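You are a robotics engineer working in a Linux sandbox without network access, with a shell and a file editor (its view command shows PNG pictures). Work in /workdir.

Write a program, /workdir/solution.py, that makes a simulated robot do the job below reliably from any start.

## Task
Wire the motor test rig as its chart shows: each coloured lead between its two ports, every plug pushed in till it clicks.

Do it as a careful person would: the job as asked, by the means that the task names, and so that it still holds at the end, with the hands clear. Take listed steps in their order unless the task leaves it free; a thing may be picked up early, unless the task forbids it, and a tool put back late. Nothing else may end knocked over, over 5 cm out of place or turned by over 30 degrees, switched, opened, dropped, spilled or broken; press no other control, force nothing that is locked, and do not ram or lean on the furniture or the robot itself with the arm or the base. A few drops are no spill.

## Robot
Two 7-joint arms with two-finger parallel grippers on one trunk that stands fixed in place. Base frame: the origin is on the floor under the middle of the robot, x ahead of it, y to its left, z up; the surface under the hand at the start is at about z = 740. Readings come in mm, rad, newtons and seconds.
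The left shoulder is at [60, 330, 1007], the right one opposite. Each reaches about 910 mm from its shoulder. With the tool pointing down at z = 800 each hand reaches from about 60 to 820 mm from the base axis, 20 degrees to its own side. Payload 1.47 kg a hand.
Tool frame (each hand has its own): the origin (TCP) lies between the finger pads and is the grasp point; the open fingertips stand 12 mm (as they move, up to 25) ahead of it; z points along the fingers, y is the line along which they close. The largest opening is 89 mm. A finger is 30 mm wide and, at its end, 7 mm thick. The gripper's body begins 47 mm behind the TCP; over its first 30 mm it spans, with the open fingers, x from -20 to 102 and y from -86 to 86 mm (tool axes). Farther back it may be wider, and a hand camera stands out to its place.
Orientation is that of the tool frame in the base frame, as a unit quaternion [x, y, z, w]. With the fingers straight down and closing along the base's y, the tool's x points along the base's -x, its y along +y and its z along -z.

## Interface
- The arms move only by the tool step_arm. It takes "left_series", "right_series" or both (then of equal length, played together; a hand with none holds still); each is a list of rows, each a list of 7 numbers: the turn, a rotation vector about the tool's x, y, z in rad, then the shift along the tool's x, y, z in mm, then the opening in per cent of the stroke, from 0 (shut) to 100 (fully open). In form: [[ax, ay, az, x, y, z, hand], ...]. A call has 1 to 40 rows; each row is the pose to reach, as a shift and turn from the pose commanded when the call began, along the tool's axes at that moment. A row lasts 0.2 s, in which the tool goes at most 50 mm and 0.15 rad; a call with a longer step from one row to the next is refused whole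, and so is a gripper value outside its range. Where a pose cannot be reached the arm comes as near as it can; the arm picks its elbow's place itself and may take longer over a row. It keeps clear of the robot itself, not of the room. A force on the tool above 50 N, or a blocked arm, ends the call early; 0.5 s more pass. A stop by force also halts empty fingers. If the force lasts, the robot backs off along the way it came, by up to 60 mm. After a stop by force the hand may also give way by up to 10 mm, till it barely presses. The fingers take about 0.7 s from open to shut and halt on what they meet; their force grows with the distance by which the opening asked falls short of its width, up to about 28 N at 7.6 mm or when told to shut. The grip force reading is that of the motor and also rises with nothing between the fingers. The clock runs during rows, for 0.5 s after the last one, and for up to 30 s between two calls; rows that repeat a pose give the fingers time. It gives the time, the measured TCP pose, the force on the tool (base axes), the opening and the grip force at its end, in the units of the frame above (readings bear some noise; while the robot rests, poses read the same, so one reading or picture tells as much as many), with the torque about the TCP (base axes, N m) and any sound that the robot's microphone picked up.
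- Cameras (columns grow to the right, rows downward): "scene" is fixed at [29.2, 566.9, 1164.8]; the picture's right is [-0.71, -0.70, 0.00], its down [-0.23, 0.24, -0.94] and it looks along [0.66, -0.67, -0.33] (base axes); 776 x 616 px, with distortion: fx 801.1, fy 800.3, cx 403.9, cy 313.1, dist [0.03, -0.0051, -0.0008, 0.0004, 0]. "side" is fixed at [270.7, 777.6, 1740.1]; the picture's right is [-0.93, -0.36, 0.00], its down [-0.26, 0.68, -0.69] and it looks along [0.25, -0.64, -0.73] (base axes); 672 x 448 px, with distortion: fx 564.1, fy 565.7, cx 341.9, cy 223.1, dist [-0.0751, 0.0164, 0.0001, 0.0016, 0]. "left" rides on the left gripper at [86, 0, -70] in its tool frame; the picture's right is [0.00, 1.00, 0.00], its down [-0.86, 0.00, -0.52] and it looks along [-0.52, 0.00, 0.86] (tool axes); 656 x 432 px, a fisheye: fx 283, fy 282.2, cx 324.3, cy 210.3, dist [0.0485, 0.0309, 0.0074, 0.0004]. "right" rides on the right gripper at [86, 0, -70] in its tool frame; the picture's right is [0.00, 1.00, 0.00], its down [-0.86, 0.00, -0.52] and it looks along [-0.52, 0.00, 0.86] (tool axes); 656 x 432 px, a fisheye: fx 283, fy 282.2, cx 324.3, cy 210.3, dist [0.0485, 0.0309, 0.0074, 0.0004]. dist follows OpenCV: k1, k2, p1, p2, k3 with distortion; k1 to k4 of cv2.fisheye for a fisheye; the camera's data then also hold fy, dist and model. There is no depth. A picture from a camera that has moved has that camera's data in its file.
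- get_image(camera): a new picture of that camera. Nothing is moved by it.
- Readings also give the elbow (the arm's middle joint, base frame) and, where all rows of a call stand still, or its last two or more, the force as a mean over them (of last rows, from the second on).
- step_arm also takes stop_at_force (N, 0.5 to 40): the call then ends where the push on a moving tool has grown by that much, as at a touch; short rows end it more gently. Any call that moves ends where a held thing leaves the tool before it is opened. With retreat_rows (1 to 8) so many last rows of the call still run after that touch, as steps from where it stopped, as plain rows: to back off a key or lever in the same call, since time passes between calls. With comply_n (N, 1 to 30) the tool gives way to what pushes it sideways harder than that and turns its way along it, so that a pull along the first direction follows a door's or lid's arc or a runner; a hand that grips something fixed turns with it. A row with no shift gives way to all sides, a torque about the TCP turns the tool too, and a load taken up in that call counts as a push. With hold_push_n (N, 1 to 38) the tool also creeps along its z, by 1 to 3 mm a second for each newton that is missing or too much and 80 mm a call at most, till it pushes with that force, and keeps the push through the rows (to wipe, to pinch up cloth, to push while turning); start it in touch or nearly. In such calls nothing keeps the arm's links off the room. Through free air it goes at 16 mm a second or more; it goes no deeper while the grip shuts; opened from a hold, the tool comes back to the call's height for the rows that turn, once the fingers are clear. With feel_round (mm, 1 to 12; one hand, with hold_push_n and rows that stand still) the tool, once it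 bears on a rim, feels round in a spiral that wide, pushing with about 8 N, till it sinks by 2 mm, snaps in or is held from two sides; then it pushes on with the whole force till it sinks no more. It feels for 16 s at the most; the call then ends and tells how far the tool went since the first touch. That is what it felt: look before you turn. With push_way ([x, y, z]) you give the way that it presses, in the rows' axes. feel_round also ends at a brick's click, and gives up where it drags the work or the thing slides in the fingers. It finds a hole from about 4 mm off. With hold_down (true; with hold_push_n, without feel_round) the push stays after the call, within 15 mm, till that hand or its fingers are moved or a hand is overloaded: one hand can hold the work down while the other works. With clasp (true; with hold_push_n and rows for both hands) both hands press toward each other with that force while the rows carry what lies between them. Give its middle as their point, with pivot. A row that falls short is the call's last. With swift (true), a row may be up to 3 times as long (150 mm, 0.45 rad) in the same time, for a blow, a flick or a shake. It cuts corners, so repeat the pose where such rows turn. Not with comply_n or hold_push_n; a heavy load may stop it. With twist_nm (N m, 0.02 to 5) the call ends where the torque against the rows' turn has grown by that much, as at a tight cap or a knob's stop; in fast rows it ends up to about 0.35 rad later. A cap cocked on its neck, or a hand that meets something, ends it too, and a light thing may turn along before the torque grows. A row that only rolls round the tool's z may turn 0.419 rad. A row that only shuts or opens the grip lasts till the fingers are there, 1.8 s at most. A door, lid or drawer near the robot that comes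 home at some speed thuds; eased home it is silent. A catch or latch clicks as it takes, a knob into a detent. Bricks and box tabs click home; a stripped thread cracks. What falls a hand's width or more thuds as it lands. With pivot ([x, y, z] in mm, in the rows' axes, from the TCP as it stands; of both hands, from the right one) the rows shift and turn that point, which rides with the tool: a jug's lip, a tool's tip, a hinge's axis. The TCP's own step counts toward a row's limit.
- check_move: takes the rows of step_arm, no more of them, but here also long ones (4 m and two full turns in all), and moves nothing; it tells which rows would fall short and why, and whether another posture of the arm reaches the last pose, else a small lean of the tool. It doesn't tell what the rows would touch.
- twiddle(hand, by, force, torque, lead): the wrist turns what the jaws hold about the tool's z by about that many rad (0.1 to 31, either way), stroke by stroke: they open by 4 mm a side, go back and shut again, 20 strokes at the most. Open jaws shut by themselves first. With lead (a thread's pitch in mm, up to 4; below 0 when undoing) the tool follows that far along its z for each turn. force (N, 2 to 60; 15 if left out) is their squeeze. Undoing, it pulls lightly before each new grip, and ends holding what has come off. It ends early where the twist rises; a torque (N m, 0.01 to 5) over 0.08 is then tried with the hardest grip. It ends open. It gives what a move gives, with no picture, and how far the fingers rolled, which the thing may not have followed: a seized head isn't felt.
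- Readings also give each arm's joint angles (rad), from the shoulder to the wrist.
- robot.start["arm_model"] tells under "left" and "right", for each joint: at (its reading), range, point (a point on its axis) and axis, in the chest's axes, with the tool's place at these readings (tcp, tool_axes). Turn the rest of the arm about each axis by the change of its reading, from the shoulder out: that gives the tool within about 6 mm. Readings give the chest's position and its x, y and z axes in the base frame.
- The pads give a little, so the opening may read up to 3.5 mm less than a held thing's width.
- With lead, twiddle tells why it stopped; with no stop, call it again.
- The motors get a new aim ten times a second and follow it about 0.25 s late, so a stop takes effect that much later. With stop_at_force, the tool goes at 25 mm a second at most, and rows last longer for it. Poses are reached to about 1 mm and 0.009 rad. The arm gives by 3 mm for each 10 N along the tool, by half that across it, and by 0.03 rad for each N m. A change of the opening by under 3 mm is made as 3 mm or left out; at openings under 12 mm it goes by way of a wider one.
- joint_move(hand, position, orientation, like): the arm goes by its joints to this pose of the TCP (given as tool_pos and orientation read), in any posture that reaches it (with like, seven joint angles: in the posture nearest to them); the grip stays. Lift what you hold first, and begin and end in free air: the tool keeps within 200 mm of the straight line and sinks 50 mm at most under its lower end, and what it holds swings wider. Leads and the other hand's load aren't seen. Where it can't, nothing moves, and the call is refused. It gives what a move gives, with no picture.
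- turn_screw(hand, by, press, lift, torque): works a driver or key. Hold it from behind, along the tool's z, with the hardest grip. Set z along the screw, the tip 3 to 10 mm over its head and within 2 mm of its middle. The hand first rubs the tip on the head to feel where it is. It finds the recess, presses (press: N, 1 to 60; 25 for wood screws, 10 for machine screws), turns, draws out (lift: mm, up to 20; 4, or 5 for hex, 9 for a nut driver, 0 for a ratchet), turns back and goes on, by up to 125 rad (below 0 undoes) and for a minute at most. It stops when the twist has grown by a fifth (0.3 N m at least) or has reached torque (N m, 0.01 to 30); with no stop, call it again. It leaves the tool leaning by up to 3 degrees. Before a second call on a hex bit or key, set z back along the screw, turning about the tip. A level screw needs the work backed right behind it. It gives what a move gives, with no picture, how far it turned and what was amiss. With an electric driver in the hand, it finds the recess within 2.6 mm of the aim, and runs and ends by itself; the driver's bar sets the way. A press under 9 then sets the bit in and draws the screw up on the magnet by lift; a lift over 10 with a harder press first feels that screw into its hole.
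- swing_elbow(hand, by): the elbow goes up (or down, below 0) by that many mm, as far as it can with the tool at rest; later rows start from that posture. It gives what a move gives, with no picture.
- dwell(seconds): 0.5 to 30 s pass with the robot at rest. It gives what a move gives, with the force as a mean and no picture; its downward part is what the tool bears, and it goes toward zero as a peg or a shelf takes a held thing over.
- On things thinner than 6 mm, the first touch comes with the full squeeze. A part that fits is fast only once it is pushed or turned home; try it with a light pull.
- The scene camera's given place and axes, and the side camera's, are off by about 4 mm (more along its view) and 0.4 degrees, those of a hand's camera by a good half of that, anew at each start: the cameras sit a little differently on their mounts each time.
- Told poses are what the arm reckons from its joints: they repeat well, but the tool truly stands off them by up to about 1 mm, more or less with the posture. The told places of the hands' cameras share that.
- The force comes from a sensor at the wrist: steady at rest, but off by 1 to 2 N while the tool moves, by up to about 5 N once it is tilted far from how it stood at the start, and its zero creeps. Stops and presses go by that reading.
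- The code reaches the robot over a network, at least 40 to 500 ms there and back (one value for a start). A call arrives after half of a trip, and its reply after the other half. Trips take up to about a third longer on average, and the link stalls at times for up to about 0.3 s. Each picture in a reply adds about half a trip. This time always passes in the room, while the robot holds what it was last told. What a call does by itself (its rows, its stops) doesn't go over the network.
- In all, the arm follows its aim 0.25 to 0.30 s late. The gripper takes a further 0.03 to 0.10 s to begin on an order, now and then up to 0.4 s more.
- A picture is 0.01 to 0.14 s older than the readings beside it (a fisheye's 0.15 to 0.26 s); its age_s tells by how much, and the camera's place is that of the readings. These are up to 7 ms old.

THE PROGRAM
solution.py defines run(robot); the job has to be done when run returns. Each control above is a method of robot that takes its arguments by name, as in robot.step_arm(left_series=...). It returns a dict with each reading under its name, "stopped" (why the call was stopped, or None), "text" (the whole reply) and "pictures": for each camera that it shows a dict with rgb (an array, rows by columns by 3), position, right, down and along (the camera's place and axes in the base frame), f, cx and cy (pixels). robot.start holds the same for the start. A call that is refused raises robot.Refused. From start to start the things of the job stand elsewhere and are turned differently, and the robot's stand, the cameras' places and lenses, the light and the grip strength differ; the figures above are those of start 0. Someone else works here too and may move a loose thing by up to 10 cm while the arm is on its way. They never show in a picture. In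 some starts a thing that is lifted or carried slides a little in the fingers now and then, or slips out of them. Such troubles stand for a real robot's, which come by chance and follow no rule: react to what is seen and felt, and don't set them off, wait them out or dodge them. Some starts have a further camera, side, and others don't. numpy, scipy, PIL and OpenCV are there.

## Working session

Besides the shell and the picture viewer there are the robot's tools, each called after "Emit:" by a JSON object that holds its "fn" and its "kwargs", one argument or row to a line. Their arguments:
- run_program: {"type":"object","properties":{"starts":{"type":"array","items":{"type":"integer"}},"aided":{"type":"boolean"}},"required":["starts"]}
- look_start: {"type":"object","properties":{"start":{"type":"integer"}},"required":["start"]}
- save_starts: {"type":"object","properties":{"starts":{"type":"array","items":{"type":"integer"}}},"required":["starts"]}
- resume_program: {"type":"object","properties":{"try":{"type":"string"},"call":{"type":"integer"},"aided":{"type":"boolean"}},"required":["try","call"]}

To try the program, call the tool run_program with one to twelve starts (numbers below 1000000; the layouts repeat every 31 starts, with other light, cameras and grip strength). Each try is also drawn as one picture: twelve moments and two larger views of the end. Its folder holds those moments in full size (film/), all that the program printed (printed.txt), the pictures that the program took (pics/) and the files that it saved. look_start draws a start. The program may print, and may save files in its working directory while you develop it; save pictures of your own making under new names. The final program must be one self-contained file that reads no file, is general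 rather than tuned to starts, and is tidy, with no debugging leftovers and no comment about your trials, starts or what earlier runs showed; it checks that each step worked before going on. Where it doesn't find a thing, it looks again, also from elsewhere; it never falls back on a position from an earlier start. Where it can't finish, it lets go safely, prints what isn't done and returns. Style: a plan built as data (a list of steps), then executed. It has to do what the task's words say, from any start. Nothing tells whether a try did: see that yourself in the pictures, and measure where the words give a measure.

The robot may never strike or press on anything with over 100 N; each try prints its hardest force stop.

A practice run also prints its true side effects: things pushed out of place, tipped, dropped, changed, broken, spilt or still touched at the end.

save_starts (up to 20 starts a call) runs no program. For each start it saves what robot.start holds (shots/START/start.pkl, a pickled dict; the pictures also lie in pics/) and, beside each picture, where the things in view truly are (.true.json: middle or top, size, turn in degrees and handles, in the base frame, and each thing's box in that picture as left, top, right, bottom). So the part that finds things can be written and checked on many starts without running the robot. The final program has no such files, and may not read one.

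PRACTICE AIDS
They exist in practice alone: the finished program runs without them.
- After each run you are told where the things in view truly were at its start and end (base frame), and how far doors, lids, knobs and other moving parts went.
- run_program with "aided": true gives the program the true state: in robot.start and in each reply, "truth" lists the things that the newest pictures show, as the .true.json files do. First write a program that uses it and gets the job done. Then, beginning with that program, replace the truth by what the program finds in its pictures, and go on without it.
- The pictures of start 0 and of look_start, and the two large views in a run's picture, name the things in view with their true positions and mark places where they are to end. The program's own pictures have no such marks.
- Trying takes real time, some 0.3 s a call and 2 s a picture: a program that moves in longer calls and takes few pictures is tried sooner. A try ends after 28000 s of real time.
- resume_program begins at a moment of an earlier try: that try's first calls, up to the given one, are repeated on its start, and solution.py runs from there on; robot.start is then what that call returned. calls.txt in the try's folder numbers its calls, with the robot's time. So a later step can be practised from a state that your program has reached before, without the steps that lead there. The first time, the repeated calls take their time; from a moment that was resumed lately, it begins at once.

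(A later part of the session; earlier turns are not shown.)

View /workdir/view/s.png

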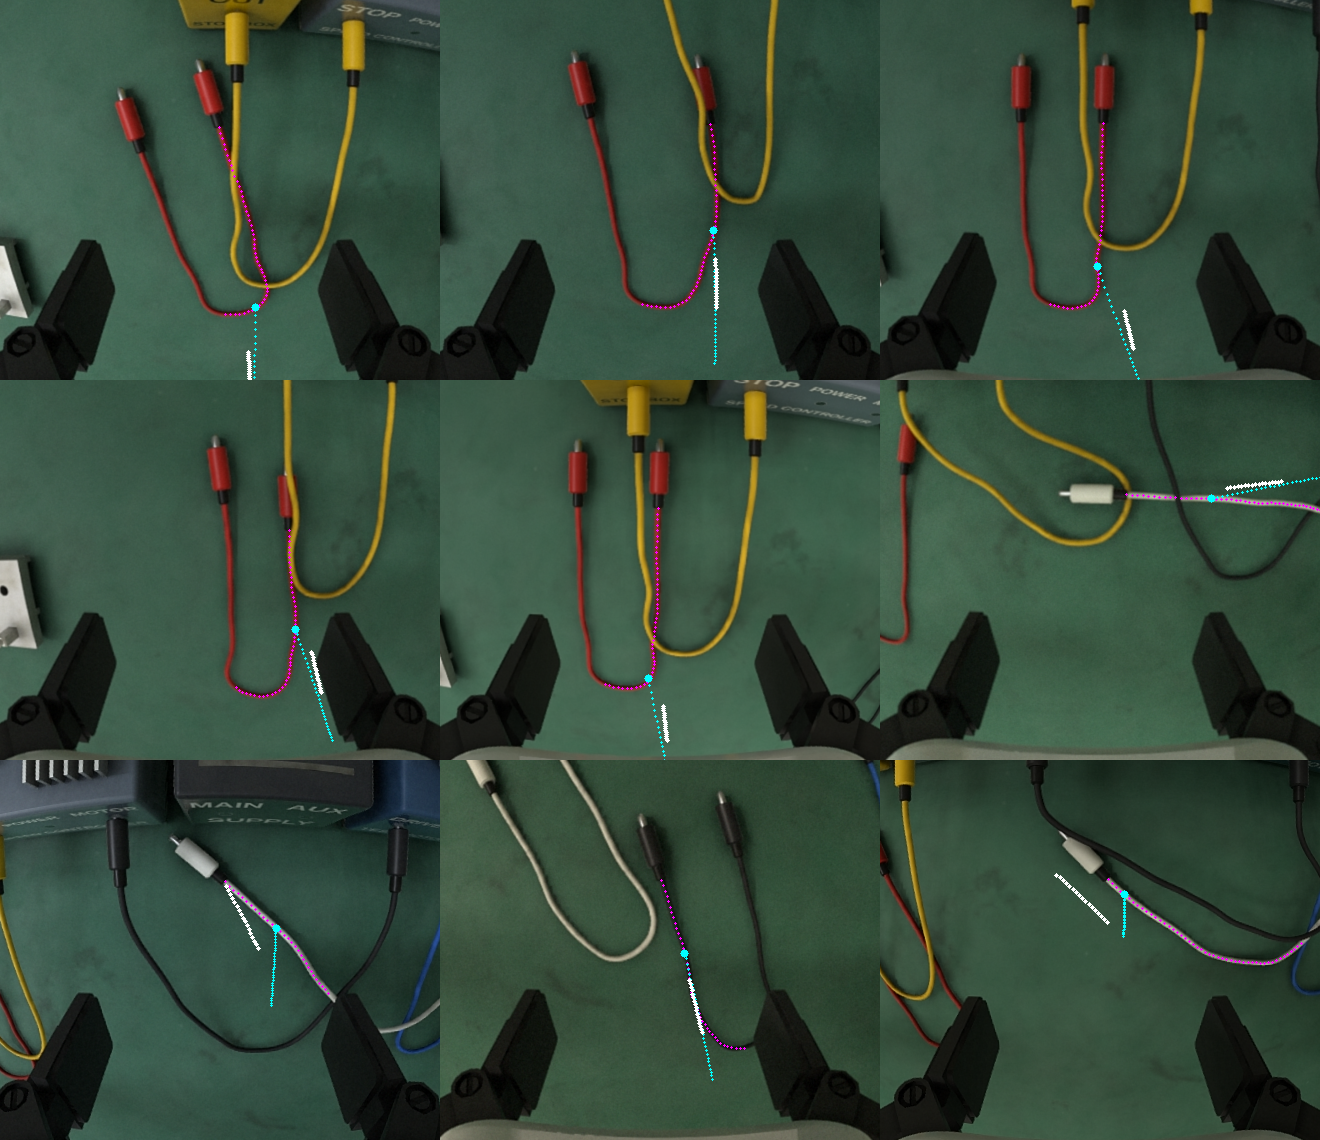

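```bash
cd /workdir; wc -l src/*.py solution.py; cat src/00_head.py src/40_arm.py
```

```text
    97 src/00_head.py
   143 src/10_view.py
   114 src/20_rig.py
   133 src/30_plug.py
    98 src/35_cord.py
   205 src/40_arm.py
   507 src/50_job.py
  1297 solution.py
  2594 total
"""Wire the motor test rig as its chart shows.

Lengths are in mm and angles in degrees unless a name says otherwise; places are in the base frame.
"""
import itertools
import time
from dataclasses import dataclass

import cv2
import numpy as np
from scipy import ndimage, optimize
from scipy.spatial.transform import Rotation

# ---------------------------------------------------------------- what the things look like
COLOURS = ("yellow", "red", "black", "white", "blue")
TABLE = 740.0
UP = np.array([0.0, 0.0, 1.0])

# A plug, along its axis from the middle of its coloured body.
BODY_RADIUS, BODY_HALF = 6.0, 14.0
BOOT_RADIUS, BOOT_END = 4.0, -24.0
PIN_LENGTH = {"yellow": 14.0, "blue": 14.0, "red": 9.5, "black": 9.5, "white": 9.5}
PIN_RADIUS = {"yellow": 1.75, "blue": 1.75, "red": 2.75, "black": 2.75, "white": 2.75}
LYING = TABLE + BODY_RADIUS
CORD_RADIUS, CORD_LENGTH = 2.0, 370.0

# The rig, from its leftmost port: depth into the boxes, distance to the right, height above the ports.
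PORT_NAMES = ("stop box OUT", "speed controller STOP", "speed controller POWER", "speed controller MOTOR",
              "supply MAIN", "supply AUX", "test motor DRIVE", "test motor SENSOR",
              "rev counter PULSE", "rev counter POWER")
PORT_ALONG = np.array([0.0, 67, 110, 153, 213, 257, 316, 360, 417, 461])
PORT_RADIUS = np.array([2.0, 2, 3, 3, 3, 3, 3, 2, 2, 3])
PORT_HEIGHT = 38.0
BOXES = ((-30, 30, "yellow"), (45, 177, None), (191, 279, "black"), (293, 381, "blue"), (395, 483, "white"))
WALL_ALONG = 695.0
# What stands up there, as (front, left end, right end, top): boxes, stop button, knob and fins, motor, chart.
SOLIDS = ((-2, -34, 487, 30), (6, -26, 26, 57), (6, 50, 180, 50), (4, 290, 392, 77), (90, 0, 480, 350))

# The chart: where its lines leave the drawn boxes, how far it leans back, and what its inks take from the paper.
CHART_DEPTH, CHART_HEIGHT, CHART_LEAN = 190.0, 137.0, 28.0
INKS = {"yellow": (0.1, 0.3, 0.95), "red": (0.25, 0.68, 0.68), "blue": (0.8, 0.55, 0.15), "black": (0.58, 0.58, 0.58)}

# The hand, in its tool frame.
STROKE = 88.8
FINGER_HALF, FINGER_THICK = 15.0, 7.0
FINGER_EDGES = (((15, 45.5, 12.1), (15, 49.5, 12.1), (0, 0, 1)), ((12, 45.0, 12), (-12, 45.0, 12), (0, -1, 0)),
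                ((-15, 45.3, 8), (-15, 45.3, -20), (0, -1, 0)), ((15, 53.3, 5), (15, 53.3, -12), (0, 1, 0)))

# How it works: the fingers' lean, the TCP behind a held body's middle, and the TCP's heights.
LEAN, GRIP_BACK = 10.0, 12.0
CARRY_HEIGHT, LOOK_HEIGHT, REST_HEIGHT = 838.0, 850.0, 950.0
PLUG_ROOM, CORD_ROOM, COVERED = 17.0, 15.0, 7.0
LIGHT, FIRM, HARD = 3.5, 22.0, 38.0

_print, _log = print, open("log.txt", "w") if __name__ != "lib" else None  # DEV
def print(*a): _print(*a, file=_log, flush=True); _log and str(a[0])[:1] not in " =" and _print(*a)  # DEV


def unit(v):
    return v / np.linalg.norm(v, axis=-1, keepdims=True)


def ramp(x, low, high):
    return np.clip((x - low) / (high - low), 0.0, 1.0)


def wrap(angle):
    return (angle + 180.0) % 360.0 - 180.0


def heading(yaw):
    """The level unit vector at this yaw, and the one to its left."""
    c, s = np.cos(np.radians(yaw)), np.sin(np.radians(yaw))
    return np.array([c, s, 0.0]), np.array([-s, c, 0.0])


def grid(*axes):
    return np.stack(np.meshgrid(*axes, indexing="ij"), -1).reshape(-1, len(axes)).astype(float)


def span(low, high, step):
    return np.arange(low, high + step / 2, step)


def climb(score, start, steps):
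    """The nearest maximum of a score."""
    start = np.asarray(start, float)
    simplex = np.vstack([start, start + np.diag(steps)])
    return optimize.minimize(lambda x: -score(x), start, method="Nelder-Mead",
                             options=dict(initial_simplex=simplex, xatol=0.03, fatol=1e-4)).x


def tip_ahead(opening):
    """How far the fingertips stand ahead of the TCP at this opening."""
    return 25.4 - 13.4 * (max(opening - 10.0, 0.0) / (STROKE - 10.0)) ** 2.5


# ---------------------------------------------------------------- arms
def tool_rotation(yaw=0.0, tilt=0.0, roll=0.0):
    """Fingers down with the camera behind; tilt swings the fingers forward, roll swings them to the left."""
    return Rotation.from_euler("ZXY", [yaw, roll, 180.0 - tilt], degrees=True)


def grip_rotation(yaw, lean=LEAN):
    """The working attitude: the camera leads in the direction of yaw, and the fingers lean that way."""
    return tool_rotation(yaw + 180.0, -lean)


def between(start, end, step=40.0, turn=0.12):
    """Evenly spaced poses on the straight way to the end pose."""
    twist = (start[1].inv() * end[1]).as_rotvec()
    count = int(max(1, np.ceil(np.linalg.norm(end[0] - start[0]) / step), np.ceil(np.linalg.norm(twist) / turn)))
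    return [(start[0] + (end[0] - start[0]) * k / count, start[1] * Rotation.from_rotvec(twist * k / count))
            for k in range(1, count + 1)]


def raised(pose, height):
    return np.r_[pose[0][:2], height], pose[1]


def shifted(pose, shift):
    return pose[0] + shift, pose[1]


def hand_points(pose, opening):
    """Points on the outside of the fingers, their links, the gripper's body and the camera."""
    half, tip = opening / 2, tip_ahead(opening)
    points = np.vstack([grid((-FINGER_HALF, FINGER_HALF), [half + FINGER_THICK], (tip, tip - 18, tip - 35)),
                        grid((-12, 12), [half + 24], (tip - 38, tip - 55)),
                        grid((-24, 24), (0, 30, 52 + 0.8 * half), (-42, -75)),
                        grid((70, 88, 106), (0, 16), (-58, -90))])
    return pose[0] + pose[1].apply(np.vstack([points, points * (1, -1, 1)]))


class Chain:
    """An arm's joints, to tell beforehand what posture a move leads to and whether that is sound."""

    def __init__(self, start, side):
        model = start["arm_model"][side]
        self.outward = 1.0 if side == "left" else -1.0
        chest = np.array(start["chest position"])
        self.at, self.limits = np.array(model["at"]), np.array(model["range"])
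        self.points, self.axes = np.array(model["point"]) + chest, unit(np.array(model["axis"]))
        self.tcp, self.tool = np.array(model["tcp"]) + chest, np.array(model["tool_axes"]).T
        self.wall = -np.inf

    def frames(self, angles):
        turn, shift, points, axes = np.eye(3), np.zeros(3), [], []
        for point, axis, change in zip(self.points, self.axes, angles - self.at):
            points.append(turn @ point + shift)
            axes.append(turn @ axis)
            turn = turn @ cv2.Rodrigues(axis * change)[0]
            shift = points[-1] - turn @ point
        return turn @ self.tcp + shift, turn @ self.tool, np.array(points), np.array(axes)

    def approach(self, angles, pose, rounds, free=np.ones(7)):
        """The least change of the free joints that reaches a pose, or None."""
        target = pose[1].as_matrix()
        for _ in range(rounds):
            tcp, tool, points, axes = self.frames(angles)
            error = np.r_[pose[0] - tcp, 200.0 * cv2.Rodrigues(target @ tool.T)[0].ravel()]
            if np.linalg.norm(error) < 0.3:
                return angles
            jacobian = np.r_[np.cross(axes, tcp - points).T, 200.0 * axes.T] * free
            change = jacobian.T @ np.linalg.solve(jacobian @ jacobian.T + 4.0 * np.eye(6), error)
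            angles = angles + change * min(1.0, 0.4 / abs(change).max())
        return None

    def bearing(self, pos):
        return np.degrees(np.arctan2(*(pos - self.points[0])[1::-1]))

    def posture(self, pose):
        """The posture with the elbow straight up that reaches a pose, or None if it isn't sound."""
        bearing = self.bearing(pose[0])
        yaw = np.degrees(np.arctan2(*pose[1].apply([-1, 0, 0])[1::-1]))
        wrist = np.radians(wrap(180.0 + self.outward * (yaw - bearing)))
        seed = np.array([-self.outward * np.radians(bearing), 0.4, 0.0, 2.0, 0.0, 0.8, wrist])
        angles = self.approach(seed, pose, 25, np.array([1, 1, 0, 1, 1, 1, 1]))
        if angles is None:
            return None
        angles[6] = np.radians(wrap(np.degrees(angles[6])))
        return angles if self.sound(angles) else None

    def follow(self, angles, poses):
        """The posture after a row of poses, or None if one on the way isn't sound."""
        for pose in poses:
            angles = self.approach(angles, pose, 8)
            if angles is None or not self.sound(angles, 0.0):
                return None
        return angles

    def allows(self, first, *poses):
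        """Whether the arm can take up the first pose and go on in straight lines through the others."""
        angles, path = self.posture(first), [first]
        for pose in poses:
            path += between(path[-1], pose, 60.0, 0.3)
        return angles is not None and self.follow(angles, path[1:]) is not None

    def sound(self, angles, spare=0.04):
        within = ((angles > self.limits[:, 0] + 0.01 + spare) & (angles < self.limits[:, 1] - 0.01 - spare)).all()
        return within and angles[3] > 0.7 + 2 * spare and angles[5] > 0.15 and self.wall_gap(angles) > 12.0 + 200 * spare

    def wall_gap(self, angles):
        """How far the elbow's housing, the wrist and the hand stay from the wall on the right."""
        tcp, _, points, axes = self.frames(angles)
        return min(points[3, 1] - 75.0 * abs(axes[3, 1]) - 52.0, points[5, 1] - 115.0, tcp[1] - 110.0) - self.wall


class Trouble(Exception):
    """A step that did not work out."""


class Hand:
    """One arm with its gripper and camera."""

    def __init__(self, robot, side):
        self.robot, self.side = robot, side
        self.chain = Chain(robot.start, side)
        self.clicks = 0
        self._read(robot.start)
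        self.aim = (self.pos, self.rot)
        self.opening = self.width
        self.rig = self.rest = None
        self.camera = HandCamera(robot.start["pictures"][side], self.pos, self.rot)

    def _read(self, reply):
        self.pos = np.array(reply[self.side + "_tool_pos"], float)
        self.rot = Rotation.from_quat(reply[self.side + "_orientation"])
        self.angles = np.array(reply[self.side + "_joint angles"], float)
        self.width = reply[self.side + "_grip_width"]
        self.force = np.array(reply[self.side + "_contact_force"], float)
        self.stopped = reply["stopped"] or ""
        self.clicks += "snap" in str(reply.get("heard"))
        odd = {k: v for k, v in reply.items() if k not in self.robot.start and "allow" not in k and "stopped" not in k and "mean" not in k}  # DEV
        print("    t%.0f %s %s y%.0f w%.1f F%s q%s gap%.0f %s %s" % (reply["t"], self.side[0], self.pos, self.rot.as_euler("ZYX", degrees=True)[0], self.width, self.force, self.angles[[2, 6]], min(self.chain.wall_gap(self.angles), 999), self.stopped[self.stopped.find(':') + 1:][:90], odd or ""))  # DEV

    def picture(self):
        time.sleep(0.3)
        reply = self.robot.get_image(camera=self.side)
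        self.truth = reply.get("truth")  # DEV
        self.shots = getattr(self, "shots", []) + [(reply["pictures"][self.side], self.width, self.truth)]  # DEV
        return reply["pictures"][self.side]

    def view(self):
        return View(self.camera, self.picture(), self.width)

    def move(self, *poses, opening=None, step=40.0, rest=0, **options):
        """Go along straight lines through the poses; True if nothing stopped the call."""
        self.opening = self.opening if opening is None else opening
        path = [self.aim]
        for pose in poses or [self.aim]:
            path += between(path[-1], pose, step)
        path = path[1:] + path[-1:] * rest
        for first in range(0, len(path), 40):
            back = self.aim[1].inv()
            rows = [[*(back * rot).as_rotvec().tolist(), *back.apply(pos - self.aim[0]).tolist(),
                     float(min(100.0, 100.0 * self.opening / STROKE))] for pos, rot in path[first:first + 40]]
            self._read(self.robot.step_arm(**{self.side + "_series": rows}, **options))
            self.aim = path[first:first + 40][-1]
            if self.stopped or "feel_round" in options:
                self.aim = (self.pos, self.rot)
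            elif "hold_push_n" in options or np.linalg.norm(self.aim[0] - self.pos) > 6.0:
                self.aim = (self.pos, self.aim[1])
            if self.stopped:
                return False
        return True

    def grip(self, width):
        """Shut the fingers; True if they halt on something of this width."""
        self.move(opening=0.0, rest=1)
        return abs(self.width - width) < 1.6

    def fly(self, pose):
        """Go by the joints, through free air, to a pose with the elbow up."""
        angles = self.chain.posture(pose)
        if angles is None:
            raise Trouble("the %s hand has no sound posture at %s" % (self.side, pose[0].round()))
        try:
            self._read(self.robot.joint_move(hand=self.side, position=pose[0].tolist(),
                                             orientation=pose[1].as_quat().tolist(), like=angles.tolist()))
        except self.robot.Refused as refusal:
            raise Trouble("the %s hand's move was refused: %s" % (self.side, refusal)) from None
        self.aim = pose
        if self.stopped or np.linalg.norm(pose[0] - self.pos) > 6.0:
            self.aim = (self.pos, self.rot)
            raise Trouble("the %s hand was stopped on its way" % self.side)

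    def facing_rig(self, pos, tilt):
        """The pose at this place whose camera looks most nearly straight ahead."""
        for turn in (0, 8, 16, 24, 32):
            pose = (pos, tool_rotation(self.chain.outward * turn, tilt))
            angles = self.chain.posture(pose)
            if angles is not None and angles[6] < 0:
                return pose
        raise Trouble("the %s hand cannot look ahead from %s" % (self.side, pos.round()))

    def above(self, place, height=LOOK_HEIGHT):
        """The pose whose camera is straight above a place."""
        rot = grip_rotation(0.0, 15.0)
        return np.r_[(place - rot.apply(self.camera.place))[:2], height], rot
```

```bash
cd /workdir; cat src/50_job.py
```

```text
# ---------------------------------------------------------------- the job
def table_pose(place, yaw, lean):
    """The pose over a place in which the fingertips just touch the table."""
    tilt = np.radians(lean)
    return np.r_[place[:2], TABLE + tip_ahead(20.0) * np.cos(tilt) + FINGER_HALF * np.sin(tilt)], grip_rotation(yaw, lean)


def plug_pose(plug):
    return table_pose(plug.point(-GRIP_BACK), plug.yaw, LEAN)


def port_pose(rig, port, colour, gap):
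    """The pose that holds a plug with the tip of its pin this far from a port."""
    place = rig.point(-gap - PIN_LENGTH[colour] - BODY_HALF - GRIP_BACK, PORT_ALONG[port])
    return shifted(table_pose(place, rig.yaw, LEAN), UP * (PORT_HEIGHT - BODY_RADIUS))


def times_near(place, places, within=12.0):
    return sum(np.linalg.norm((place - other)[:2]) < within for other in places)


class Job:
    """What is known of the bench, and the steps of the work."""

    def __init__(self, robot):
        self.left, self.right = self.hands = Hand(robot, "left"), Hand(robot, "right")
        self.start_pictures = robot.start["pictures"]
        self.rig = self.chart = self.order = None
        self.chart_views, self.overviews = [], []
        self.loose = {colour: [] for colour in COLOURS}
        self.standing, self.seated, self.clicked = {}, {}, set()
        self.tugged, self.tried = {colour: [] for colour in COLOURS}, []

    # ------------------------------------------------------------ moving about
    def other(self, hand):
        return self.right if hand is self.left else self.left

    def park(self, hand):
        if hand.rest is not None and np.linalg.norm(hand.pos - hand.rest[0]) > 10.0:
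            hand.fly(hand.rest)

    def bring(self, hand, pose):
        """Take the other hand out of the way and this one to a pose in free air."""
        self.park(self.other(hand))
        hand.fly(pose)

    def nearer_first(self, place):
        return sorted(self.hands, key=lambda hand: -hand.chain.outward * place[1])

    def clear(self, pose, opening):
        """Whether the hand keeps off the rig and the plugs that stand in it."""
        depth, along, height = self.rig.local(hand_points(pose, opening)).T
        solids = SOLIDS + tuple((BOOT_END - BODY_HALF - 4, PORT_ALONG[port] - 10, PORT_ALONG[port] + 10, 9)
                                for port in self.standing)
        return not any(((depth > front) & (along > first) & (along < last) & (height < top)).any()
                       for front, first, last, top in solids)

    def let_go(self):
        """Open any hand that is down at the work or shut, and raise it."""
        for hand in self.hands:
            if hand.opening < 20.0:
                hand.move(opening=20.0, rest=1)
            if hand.pos[2] < CARRY_HEIGHT - 5.0:
                hand.move(raised(shifted(hand.aim, np.array([-3.0, 0.0, 0.0])), LOOK_HEIGHT), step=20.0)
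            if hand.opening < STROKE - 2.0:
                back = min(0.0, self.rig.origin[0] - 60.0 - hand.pos[0])
                hand.move(shifted(hand.aim, np.array([back, 0.0, 8.0])), opening=STROKE)

    # ------------------------------------------------------------ looking
    def find_rig(self):
        """Find the rig roughly, from where the hands start or else from further places."""
        views = []
        for hand in self.hands:
            hand.camera.calibrate([self.start_pictures[hand.side]])
            views.append(View(hand.camera, self.start_pictures[hand.side], hand.width))
        self.rig = find_boxes(views)
        for y in (180.0, 60.0, 280.0):
            if self.rig is None:
                self.left.fly(self.left.facing_rig(np.array([540.0, y, 940.0]), 20.0))
                views.append(self.left.view())
                self.rig = find_boxes(views[2:])
        if self.rig is None:
            raise Trouble("the rig is nowhere to be seen")
        wall = self.right.chain.wall = self.rig.point(along=WALL_ALONG)[1]
        self.left.rest = np.array([500.0, 330.0, REST_HEIGHT]), grip_rotation(0.0)
        self.right.rest = np.array([500.0, max(wall + 195.0, -360.0), REST_HEIGHT]), grip_rotation(0.0)

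    def survey(self, side):
        """Measure the ports as one hand sees them, and take its pictures of the chart and the leads."""
        hand, alongs = (self.left, (180.0, 50.0)) if side == "left" else (self.right, (284.0, 414.0))
        pictures = []

        def snap(pose):
            self.bring(hand, pose)
            pictures.append(hand.picture())

        snap(hand.facing_rig(self.rig.point(-85.0, alongs[0], 185.0), 48.0))
        for depth, along, height in ((-165, alongs[0], 150), (-122, alongs[0], 58), (-122, alongs[1], 58), (-165, alongs[1], 150)):
            snap((self.rig.point(depth, along, height), grip_rotation(0.0, 20.0)))
        hand.camera.calibrate(pictures)
        views = [View(hand.camera, picture, hand.width) for picture in pictures]
        hand.rig = find_ports(views[1:], self.rig)
        for along in (np.mean(alongs), alongs[0]):
            if hand.rig is None:
                self.bring(hand, hand.facing_rig(self.rig.point(-85.0, along, 95.0), 28.0))
                views.append(hand.view())
                hand.rig = find_ports(views[5:], self.rig)
        if hand.rig is None:
            raise Trouble("the %s hand does not see the ports" % side)
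        self.chart_views.append(views[0])
        self.overviews += [views[1], views[4]]

    def study(self):
        """Read the chart, find the leads and settle their order."""
        self.rig = Rig((self.left.rig.origin + self.right.rig.origin) / 2, (self.left.rig.yaw + self.right.rig.yaw) / 2)
        self.chart = read_chart(self.chart_views, self.rig)
        for hand, along in ((self.right, 350.0), (self.left, 110.0), (self.left, 220.0)):
            if self.chart is None:
                self.bring(hand, hand.facing_rig(self.rig.point(-70.0, along, 195.0), 45.0))
                self.chart_views.append(hand.view())
                self.chart = read_chart(self.chart_views, self.rig)
        if self.chart is None:
            raise Trouble("the chart cannot be read")
        for colour in COLOURS:
            self.note_plugs(self.overviews, colour)
        self.order = best_order(self.overviews, self.rig, self.chart, self.loose)
        print(' ', self.order)  # DEV

    def note_plugs(self, views, colour):
        """Bring what is known of a lead's loose plugs up to date."""
        found = find_plugs(views, self.rig, colour)
        for port, view in itertools.product(self.standing, views):
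            ray = self.rig.point(-BODY_HALF, PORT_ALONG[port]) - view.origin
            shadow = view.origin + ray * (LYING - view.origin[2]) / ray[2]
            found = [plug for plug in found if self.standing[port] != colour or np.linalg.norm(plug.place - shadow) > 14.0]
        for plug in found:
            view = min(views, key=lambda view: np.linalg.norm(view.origin - plug.place))
            plug.room = side_room(view, plug.point(span(-24, 9, 3)), BODY_RADIUS).min() if plug.match > 0.42 else COVERED
        unseen = []
        for plug in self.loose[colour]:
            shown, _ = colours_at(views, plug.point(*grid(span(-12, 12, 4), span(-4, 4, 2)).T), [colour])
            if all(np.linalg.norm(plug.place - other.place) > 25.0 for other in found):
                if colours_at(views, plug.point(span(-40, 40, 20)), [])[1].min() < 0.5:
                    unseen.append(plug)
                elif shown[colour].mean() > 0.3:
                    unseen.append(Plug(colour, plug.place, plug.yaw, room=COVERED))
        self.loose[colour] = (found + unseen)[:2 - list(self.standing.values()).count(colour)]
        print("  see", [str(p) + " r%.0f" % p.room for p in found], "unseen", len(unseen))  # DEV

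    def search(self, colour):
        """Look the bench over from several places till a loose plug of this colour shows."""
        alongs = [np.mean(PORT_ALONG[list(self.chart[colour])]), 230.0, 70.0, 390.0, -60.0, 500.0]
        for depth, along in itertools.product((-90.0, -220.0, -30.0), alongs):
            place = self.rig.point(depth, along)
            for hand in self.nearer_first(place)[:1]:
                if hand.chain.allows(hand.above(place, 880.0)):
                    self.bring(hand, hand.above(place, 880.0))
                    self.note_plugs([hand.view()], colour)
            if self.loose[colour]:
                return
        raise Trouble("no loose %s plug is to be seen" % colour)

    def look_at_ports(self, hand, ports):
        """See from above which plugs stand in these ports; the gap that each leaves to its box."""
        self.bring(hand, hand.above(hand.rig.point(-25.0, np.mean(PORT_ALONG[list(ports)]))))
        view, gaps = hand.view(), {}
        for port in ports:
            colour = next(colour for colour in COLOURS if port in self.chart[colour])
            plug = plug_in_port(view, hand.rig, port, colour)
            if plug is None:
                self.standing.pop(port, None)
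                self.seated.pop(port, None)
                self.clicked.discard(port)
            else:
                self.standing[port] = colour
                gaps[port] = -BODY_HALF - hand.rig.local(plug.place)[0]
        return view, gaps

    # ------------------------------------------------------------ choosing
    def can_wire(self, hand, plug, port):
        """Whether a hand can take a plug as it lies to a port."""
        grasp, ready = plug_pose(plug), port_pose(hand.rig, port, plug.colour, 5.0)
        home = port_pose(hand.rig, port, plug.colour, -PIN_LENGTH[plug.colour] - 4.0)
        return self.clear(grasp, 24.0) and hand.chain.allows(
            raised(grasp, CARRY_HEIGHT), grasp, raised(grasp, CARRY_HEIGHT), raised(ready, CARRY_HEIGHT), ready, home)

    def hand_for(self, plug, port):
        middle = (plug.place + 2 * self.rig.point(along=PORT_ALONG[port])) / 3
        return next((hand for hand in self.nearer_first(middle) if self.can_wire(hand, plug, port)), None)

    def pairs(self, colour):
        """The loose plugs with their ports, left to left and right to right, first the side that the lead moves to."""
        plugs = sorted(self.loose[colour], key=lambda plug: -plug.place[1])
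        ports = [port for port in self.chart[colour] if port not in self.standing]
        offsets = [self.rig.local(plug.place)[1] for plug in plugs]
        if len(plugs) < 2:
            return [(plug, min(ports, key=lambda port: abs(PORT_ALONG[port] - offsets[0]))) for plug in plugs]

        def drawback(end):
            crossing = (PORT_ALONG[ports[end]] - offsets[1 - end]) * (1, -1)[end]
            hindered = plugs[end].room < PLUG_ROOM or self.hand_for(plugs[end], ports[end]) is None
            return 0.1 * crossing + 100.0 * (crossing > -15.0) + 50.0 * hindered

        return [(plugs[end], ports[end]) for end in sorted((0, 1), key=drawback)]

    def cord_grasps(self, hand, view, plug, cord):
        """Places where a hand can take a plug's cord: (drawback, mm from the plug, pose, opening)."""
        line = np.vstack([plug.point(np.array([-16.0, -20.0])), cord])
        rooms = side_room(view, line, np.r_[BODY_RADIUS, [BOOT_RADIUS] * 2, [CORD_RADIUS] * (len(line) - 3)])
        for index in range(4, len(line) - 4, 2):
            spot, toward = line[index - 3:index + 4].mean(0), line[index - 4] - line[index + 4]
            yaw, room = np.degrees(np.arctan2(toward[1], toward[0])), rooms[index - 4:index + 5].min()
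            opening = np.clip(room - FINGER_THICK + BOOT_RADIUS, 13.0, 22.0)
            drawback = (2.0 * index + 45.0 * max(0.0, CORD_ROOM - room) - 5.0 * min(room, 22.0)
                        + 120.0 * times_near(spot, self.tugged[plug.colour]))
            for turn in sorted((yaw, yaw + 180.0), key=lambda turn: abs(wrap(turn))):
                pose = table_pose(spot, turn, 0.0)
                if self.clear(pose, opening) and hand.chain.allows(raised(pose, LOOK_HEIGHT), pose):
                    yield drawback, 4.0 * (index - 2), pose, opening
                    break

    def plan_tug(self, hand, view, plug, port):
        """Where to take a plug's cord and where to draw it, so that the plug comes to lie free and in reach."""
        cord = trace_cord([view], plug, 190.0)
        free_ground = open_ground(view, plug, cord)
        wanted = 25.0 + 25.0 * min(len(self.tugged[plug.colour]), 3)
        shifts = grid(span(-260, 60, 10), span(-180, 180, 15), [0])
        options = []
        for drawback, length, grasp, opening in self.cord_grasps(hand, view, plug, cord):
            spot = np.r_[grasp[0][:2], LYING]
            places, axes = dragged(plug, spot, length, shifts)
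            depth, along, _ = self.rig.local(places).T
            moved = np.linalg.norm(places - plug.place, axis=1)
            possible = (moved > 15.0) & (depth < -60.0) & (depth > -330.0) & (along > -90.0) & (along < PORT_ALONG[-1] + 110.0)
            possible &= self.rig.local(spot + shifts)[:, 1] > -130.0
            for other in set(self.chart[plug.colour]) & set(self.standing):
                anchor = self.rig.point(BOOT_END - BODY_HALF, PORT_ALONG[other])
                possible &= np.linalg.norm(spot + shifts - anchor, axis=1) < CORD_LENGTH - length - 40.0
            doubt = min(0.1 * length, 10.0)
            gaps = free_ground(places[:, None] + axes[:, None] * np.linspace(-26, 20 + 2 * doubt, 9)[:, None]).min(1)
            cost = (drawback + np.linalg.norm(shifts * (0.6, 1.0, 0.0), axis=1) + 3.0 * np.maximum(wanted - moved, 0.0)
                    + 14.0 * np.maximum(27.0 + doubt - gaps, 0.0) + 60.0 * (1.0 - axes @ heading(plug.yaw)[0]))
            for k in [k for k in np.argsort(cost) if possible[k]][:40]:
                landed = Plug(plug.colour, places[k], np.degrees(np.arctan2(axes[k, 1], axes[k, 0])))
                landed.note = "at %d open %.0f move %s gap %.0f cost %.0f" % (length, opening, shifts[k, :2], gaps[k], cost[k])  # DEV
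                options.append((cost[k], grasp, opening, shifted(grasp, shifts[k]), landed))
        for _, grasp, opening, end, landed in sorted(options, key=lambda option: option[0])[:300]:
            if self.clear(end, 20.0) and self.hand_for(landed, port) and hand.chain.allows(grasp, end):
                print("  tug", landed.note, "to", landed)  # DEV
                return hand, grasp, opening, end, landed
        return None

    # ------------------------------------------------------------ handling
    def touch_down(self, hand, pose):
        """Lower the fingertips from just above the plugs onto the table; how far above it they stop."""
        hand.move(*(shifted(pose, height * UP) for height in (12, 9, 6, 4, 2.5, 1.5, 0.5, -0.5, -1.5)), stop_at_force=3.0)
        return hand.pos[2] - pose[0][2]

    def reach_down(self, hand, pose, opening):
        """Go down with narrow fingers, part the hanging cords by opening them, and go on to the table."""
        self.bring(hand, raised(pose, LOOK_HEIGHT))
        low = shifted(pose, 15.0 * UP)
        hand.move(raised(pose, LOOK_HEIGHT - 20.0), opening=12.5, rest=3)
        if not (hand.move(shifted(low, 8.0 * UP), low, step=15.0) and hand.move(opening=opening)):
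            return np.inf
        return self.touch_down(hand, pose)

    def tug(self, hand, view, plug, port):
        """Draw a plug out into the open by its cord."""
        plan = self.plan_tug(hand, view, plug, port) or self.plan_tug(self.other(hand), view, plug, port)
        self.tugged[plug.colour].append(plan[1][0] if plan else plug.place)
        if plan is None:
            self.tried.clear()
            raise Trouble("there is no way to draw the %s free" % plug)
        hand, grasp, opening, end, landed = plan
        if self.reach_down(hand, grasp, opening) > 12.0:
            raise Trouble("something is in the way of the %s cord" % plug.colour)
        hand.move(opening=0.0, rest=1)
        if hand.move(shifted(grasp, 14.0 * UP), step=5.0) and hand.width > 1.0:
            if hand.move(shifted(end, 14.0 * UP), shifted(end, 4.0 * UP), step=5.0, stop_at_force=4.0):
                plug.place, plug.yaw = landed.place, landed.yaw
        self.let_go()

    def pick(self, hand, plug):
        """Take a plug off the table by its body."""
        grasp = plug_pose(plug)
        if self.reach_down(hand, grasp, np.clip(plug.room - FINGER_THICK + BODY_RADIUS, 16.0, 24.0)) > 2.0:
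            self.tried.append(plug.place)
            raise Trouble("the fingers met something beside the %s" % plug)
        if not hand.grip(2 * BODY_RADIUS):
            raise Trouble("the fingers did not close on the %s" % plug)
        hand.view()  # DEV
        lifted = shifted(grasp, 14.0 * UP - 8.0 * heading(plug.yaw)[0])
        if not hand.move(lifted, raised(lifted, CARRY_HEIGHT), step=12.0):
            raise Trouble("the %s plug did not come along" % plug.colour)

    def lay_down(self, hand, plug):
        """Put the held plug on the table as given."""
        grasp = plug_pose(plug)
        if hand.move(raised(hand.aim, CARRY_HEIGHT), raised(grasp, CARRY_HEIGHT), shifted(grasp, 20.0 * UP), step=20.0):
            self.touch_down(hand, shifted(grasp, 2.0 * UP))
        self.let_go()

    def push(self, hand, port, colour, force, feel=None):
        """Push the held plug straight at its port, or feel round for the hole; how far its pin then is past the face."""
        inward, touching = heading(hand.rig.yaw)[0], port_pose(hand.rig, port, colour, 0.0)[0]
        way, tip = hand.aim[1].inv().apply([inward, hand.rig.point(along=PORT_ALONG[port]) - touching]).tolist()
        hand.move(rest=6, hold_push_n=force, push_way=way, **({"feel_round": feel, "pivot": tip} if feel else {}))
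        print("  push", force, feel, "entered %.1f" % ((hand.pos - touching) @ inward), hand.pos, hand.force, hand.clicks)  # DEV
        return (hand.pos - touching) @ inward

    def enter(self, hand, port, colour):
        """Set the held plug's pin into its port; True once it sinks in."""
        ready = port_pose(hand.rig, port, colour, 8.0)
        for feel in (None, 4.0, 7.0):
            above = shifted(ready, 14.0 * UP * (feel is None))
            if not hand.move(above, ready, step=12.0, rest=1):
                raise Trouble("the %s plug was lost before its port" % colour)
            touch = self.push(hand, port, colour, LIGHT)
            if self.push(hand, port, colour, FIRM, feel) > min(touch + 2.5, 5.0) or hand.clicks:
                return True
            self.push(hand, port, colour, LIGHT)
        return False

    def seat(self, hand, port, colour):
        """Push the held plug, whose pin is in its port, to the bottom and ease off; True if it has clicked."""
        for _ in range(2):
            self.push(hand, port, colour, HARD)
            self.push(hand, port, colour, LIGHT)
            if hand.clicks:
                return True
        return False

    def take_out(self, hand, plug):
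        """Draw the held plug back from its port and put it on the table."""
        if hand.move(shifted(hand.aim, -28.0 * heading(hand.rig.yaw)[0]), step=4.0, rest=2):
            self.lay_down(hand, plug)

    def confirm(self, hand, port, home):
        """Let go of a plug in its port and look whether it stays there."""
        colour = next(colour for colour in COLOURS if port in self.chart[colour])
        self.let_go()
        view, gaps = self.look_at_ports(hand, [port])
        if home and port in gaps:
            self.clicked.add(port)
            self.seated[port] = hand, gaps[port]
            self.tugged[colour].clear()
        self.note_plugs([view], colour)

    def plug_in(self, hand, plug, port):
        """Take a loose plug to its port and push it home."""
        colour = plug.colour
        self.tried.append(plug.place)
        self.pick(hand, plug)
        self.loose[colour] = [other for other in self.loose[colour] if other is not plug]
        if not hand.move(raised(port_pose(hand.rig, port, colour, 25.0), CARRY_HEIGHT), step=20.0):
            raise Trouble("the %s plug was lost on its way" % colour)
        hand.view()  # DEV
        hand.clicks = 0
        if not self.enter(hand, port, colour):
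            self.take_out(hand, plug)
            self.loose[colour].append(plug)
            raise Trouble("the %s plug did not find the %s port" % (colour, PORT_NAMES[port]))
        self.confirm(hand, port, self.seat(hand, port, colour))

    def push_home(self, port):
        """Take hold of a plug that stands in its port but is not home and push again, or else take it out."""
        colour = self.standing[port]
        hand = self.nearer_first(self.rig.point(along=PORT_ALONG[port]))[0]
        gap = self.look_at_ports(hand, [port])[1].get(port)
        if gap is None:
            return
        grasp = shifted(port_pose(hand.rig, port, colour, gap - PIN_LENGTH[colour]), -5.0 * UP)
        self.bring(hand, raised(grasp, LOOK_HEIGHT))
        hand.move(raised(grasp, CARRY_HEIGHT), opening=26.0, rest=3)
        if not hand.move(grasp, step=5.0, stop_at_force=4.0):
            raise Trouble("the fingers met something at the %s port" % PORT_NAMES[port])
        hand.clicks = 0
        if not hand.grip(2 * BODY_RADIUS):
            raise Trouble("the fingers did not close on the plug in the %s port" % PORT_NAMES[port])
        home = self.seat(hand, port, colour) or port in self.clicked
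        if not home:
            self.take_out(hand, Plug(colour, hand.rig.point(-75.0, PORT_ALONG[port], LYING - hand.rig.origin[2]), 0.0))
        self.confirm(hand, port, home)

    def choose(self, colour):
        """Look straight down on the loose plug that is to go next: (hand, view, plug, port), or None if it is gone."""
        plug, port = self.pairs(colour)[0]
        for settled in (False, True):
            place = plug.point(-15.0)
            hands = [self.hand_for(plug, port)] + self.nearer_first(place)
            hand = next((hand for hand in hands if hand and hand.chain.allows(hand.above(place))), None)
            if hand is None:
                self.loose[colour].clear()
                raise Trouble("the %s is out of reach" % plug)
            self.bring(hand, hand.above(place))
            view = hand.view()
            self.note_plugs([view], colour)
            pairs = self.pairs(colour)
            if not pairs:
                return None
            plug, port = min(pairs, key=lambda pair: settled * np.linalg.norm(pair[0].place - place))
            print("  next", plug, "r%.0f" % plug.room, hand.side[0] + str(len(hand.shots) - 1), "port", port, "" if self.can_wire(hand, plug, port) else "unable")  # DEV
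            if np.linalg.norm(plug.point(-15.0) - place) < 35.0 and (
                    self.can_wire(hand, plug, port) or not self.hand_for(plug, port)):
                break
        return hand, view, plug, port

    def advance(self, colour):
        """Do the next thing that a lead needs."""
        for port in self.chart[colour]:
            if port in self.standing and port not in self.seated:
                return self.push_home(port)
        if not self.loose[colour]:
            self.search(colour)
        choice = self.choose(colour)
        if choice is None:
            return None
        hand, view, plug, port = choice
        roomy = plug.room >= PLUG_ROOM - 2.5 * len(self.tugged[colour])
        if roomy and times_near(plug.place, self.tried) < 2 and self.can_wire(hand, plug, port):
            return self.plug_in(hand, plug, port)
        return self.tug(hand, view, plug, port)

    def wire(self, colour):
        """Plug in both ends of a lead."""
        mishaps = 0
        for _ in range(24):
            if self.is_wired(colour) or mishaps > 6:
                break
            try:
                self.advance(colour)
            except Trouble as trouble:
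                print("Trying again:", trouble)
                mishaps += 1
                self.let_go()
        if not self.is_wired(colour):
            raise Trouble("the %s lead is not in yet" % colour)

    def inspect(self):
        """See that every plug still stands as deep in its port as when it was pushed home."""
        for hand in self.hands:
            waiting = sorted(port for port, (by, _) in self.seated.items() if by is hand)
            while waiting:
                ports = [port for port in waiting if PORT_ALONG[port] < PORT_ALONG[waiting[0]] + 105.0]
                waiting = waiting[len(ports):]
                for port, gap in self.look_at_ports(hand, ports)[1].items():
                    if gap > self.seated[port][1] + 1.3:
                        del self.seated[port]

    def withdraw(self):
        self.let_go()
        for hand in self.hands:
            self.park(hand)

    def is_wired(self, colour):
        return all(port in self.seated for port in self.chart[colour])

    def open_leads(self):
        return [colour for colour in self.order if not self.is_wired(colour)]


# ---------------------------------------------------------------- the plan
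PREPARATION = [("find_rig",), ("survey", "left"), ("survey", "right"), ("study",)]
ROUNDS = 3


def wiring_plan(job):
    return [("wire", colour) for colour in job.open_leads()] + [("inspect",)]


def execute(job, plan, go_on=False):
    """Carry out a list of steps; True if all of them worked."""
    worked = True
    for name, *arguments in plan:
        print("==", name, arguments)  # DEV
        try:
            getattr(job, name)(*arguments)
        except (Trouble, job.left.robot.Refused) as trouble:
            print("%s: %s" % (" ".join([name, *arguments]), trouble))
            worked = False
            if not go_on:
                break
    return worked


def run(robot):
    np.set_printoptions(precision=1, suppress=True, linewidth=170)  # DEV
    job = Job(robot)
    import atexit, pickle  # DEV
    try:  # DEV
        return work(job)  # DEV
    finally:  # DEV
        pickle.dump({h.side: (h.camera.axes, h.camera.told, h.camera.place, h.shots) for h in job.hands}, open("shots.pkl", "wb"))  # DEV
def work(job):  # DEV
    if not execute(job, PREPARATION):
        execute(job, [("withdraw",)])
        print("Not done: no lead is plugged in.")
        return
    for _ in range(ROUNDS):
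        if job.open_leads():
            execute(job, wiring_plan(job), go_on=True)
    execute(job, [("withdraw",)])
    for colour in job.open_leads():
        print("Not done: the %s lead, from %s to %s." % (colour, *(PORT_NAMES[port] for port in job.chart[colour])))
    if not job.open_leads():
        print("All five leads are plugged in as the chart shows.")
```

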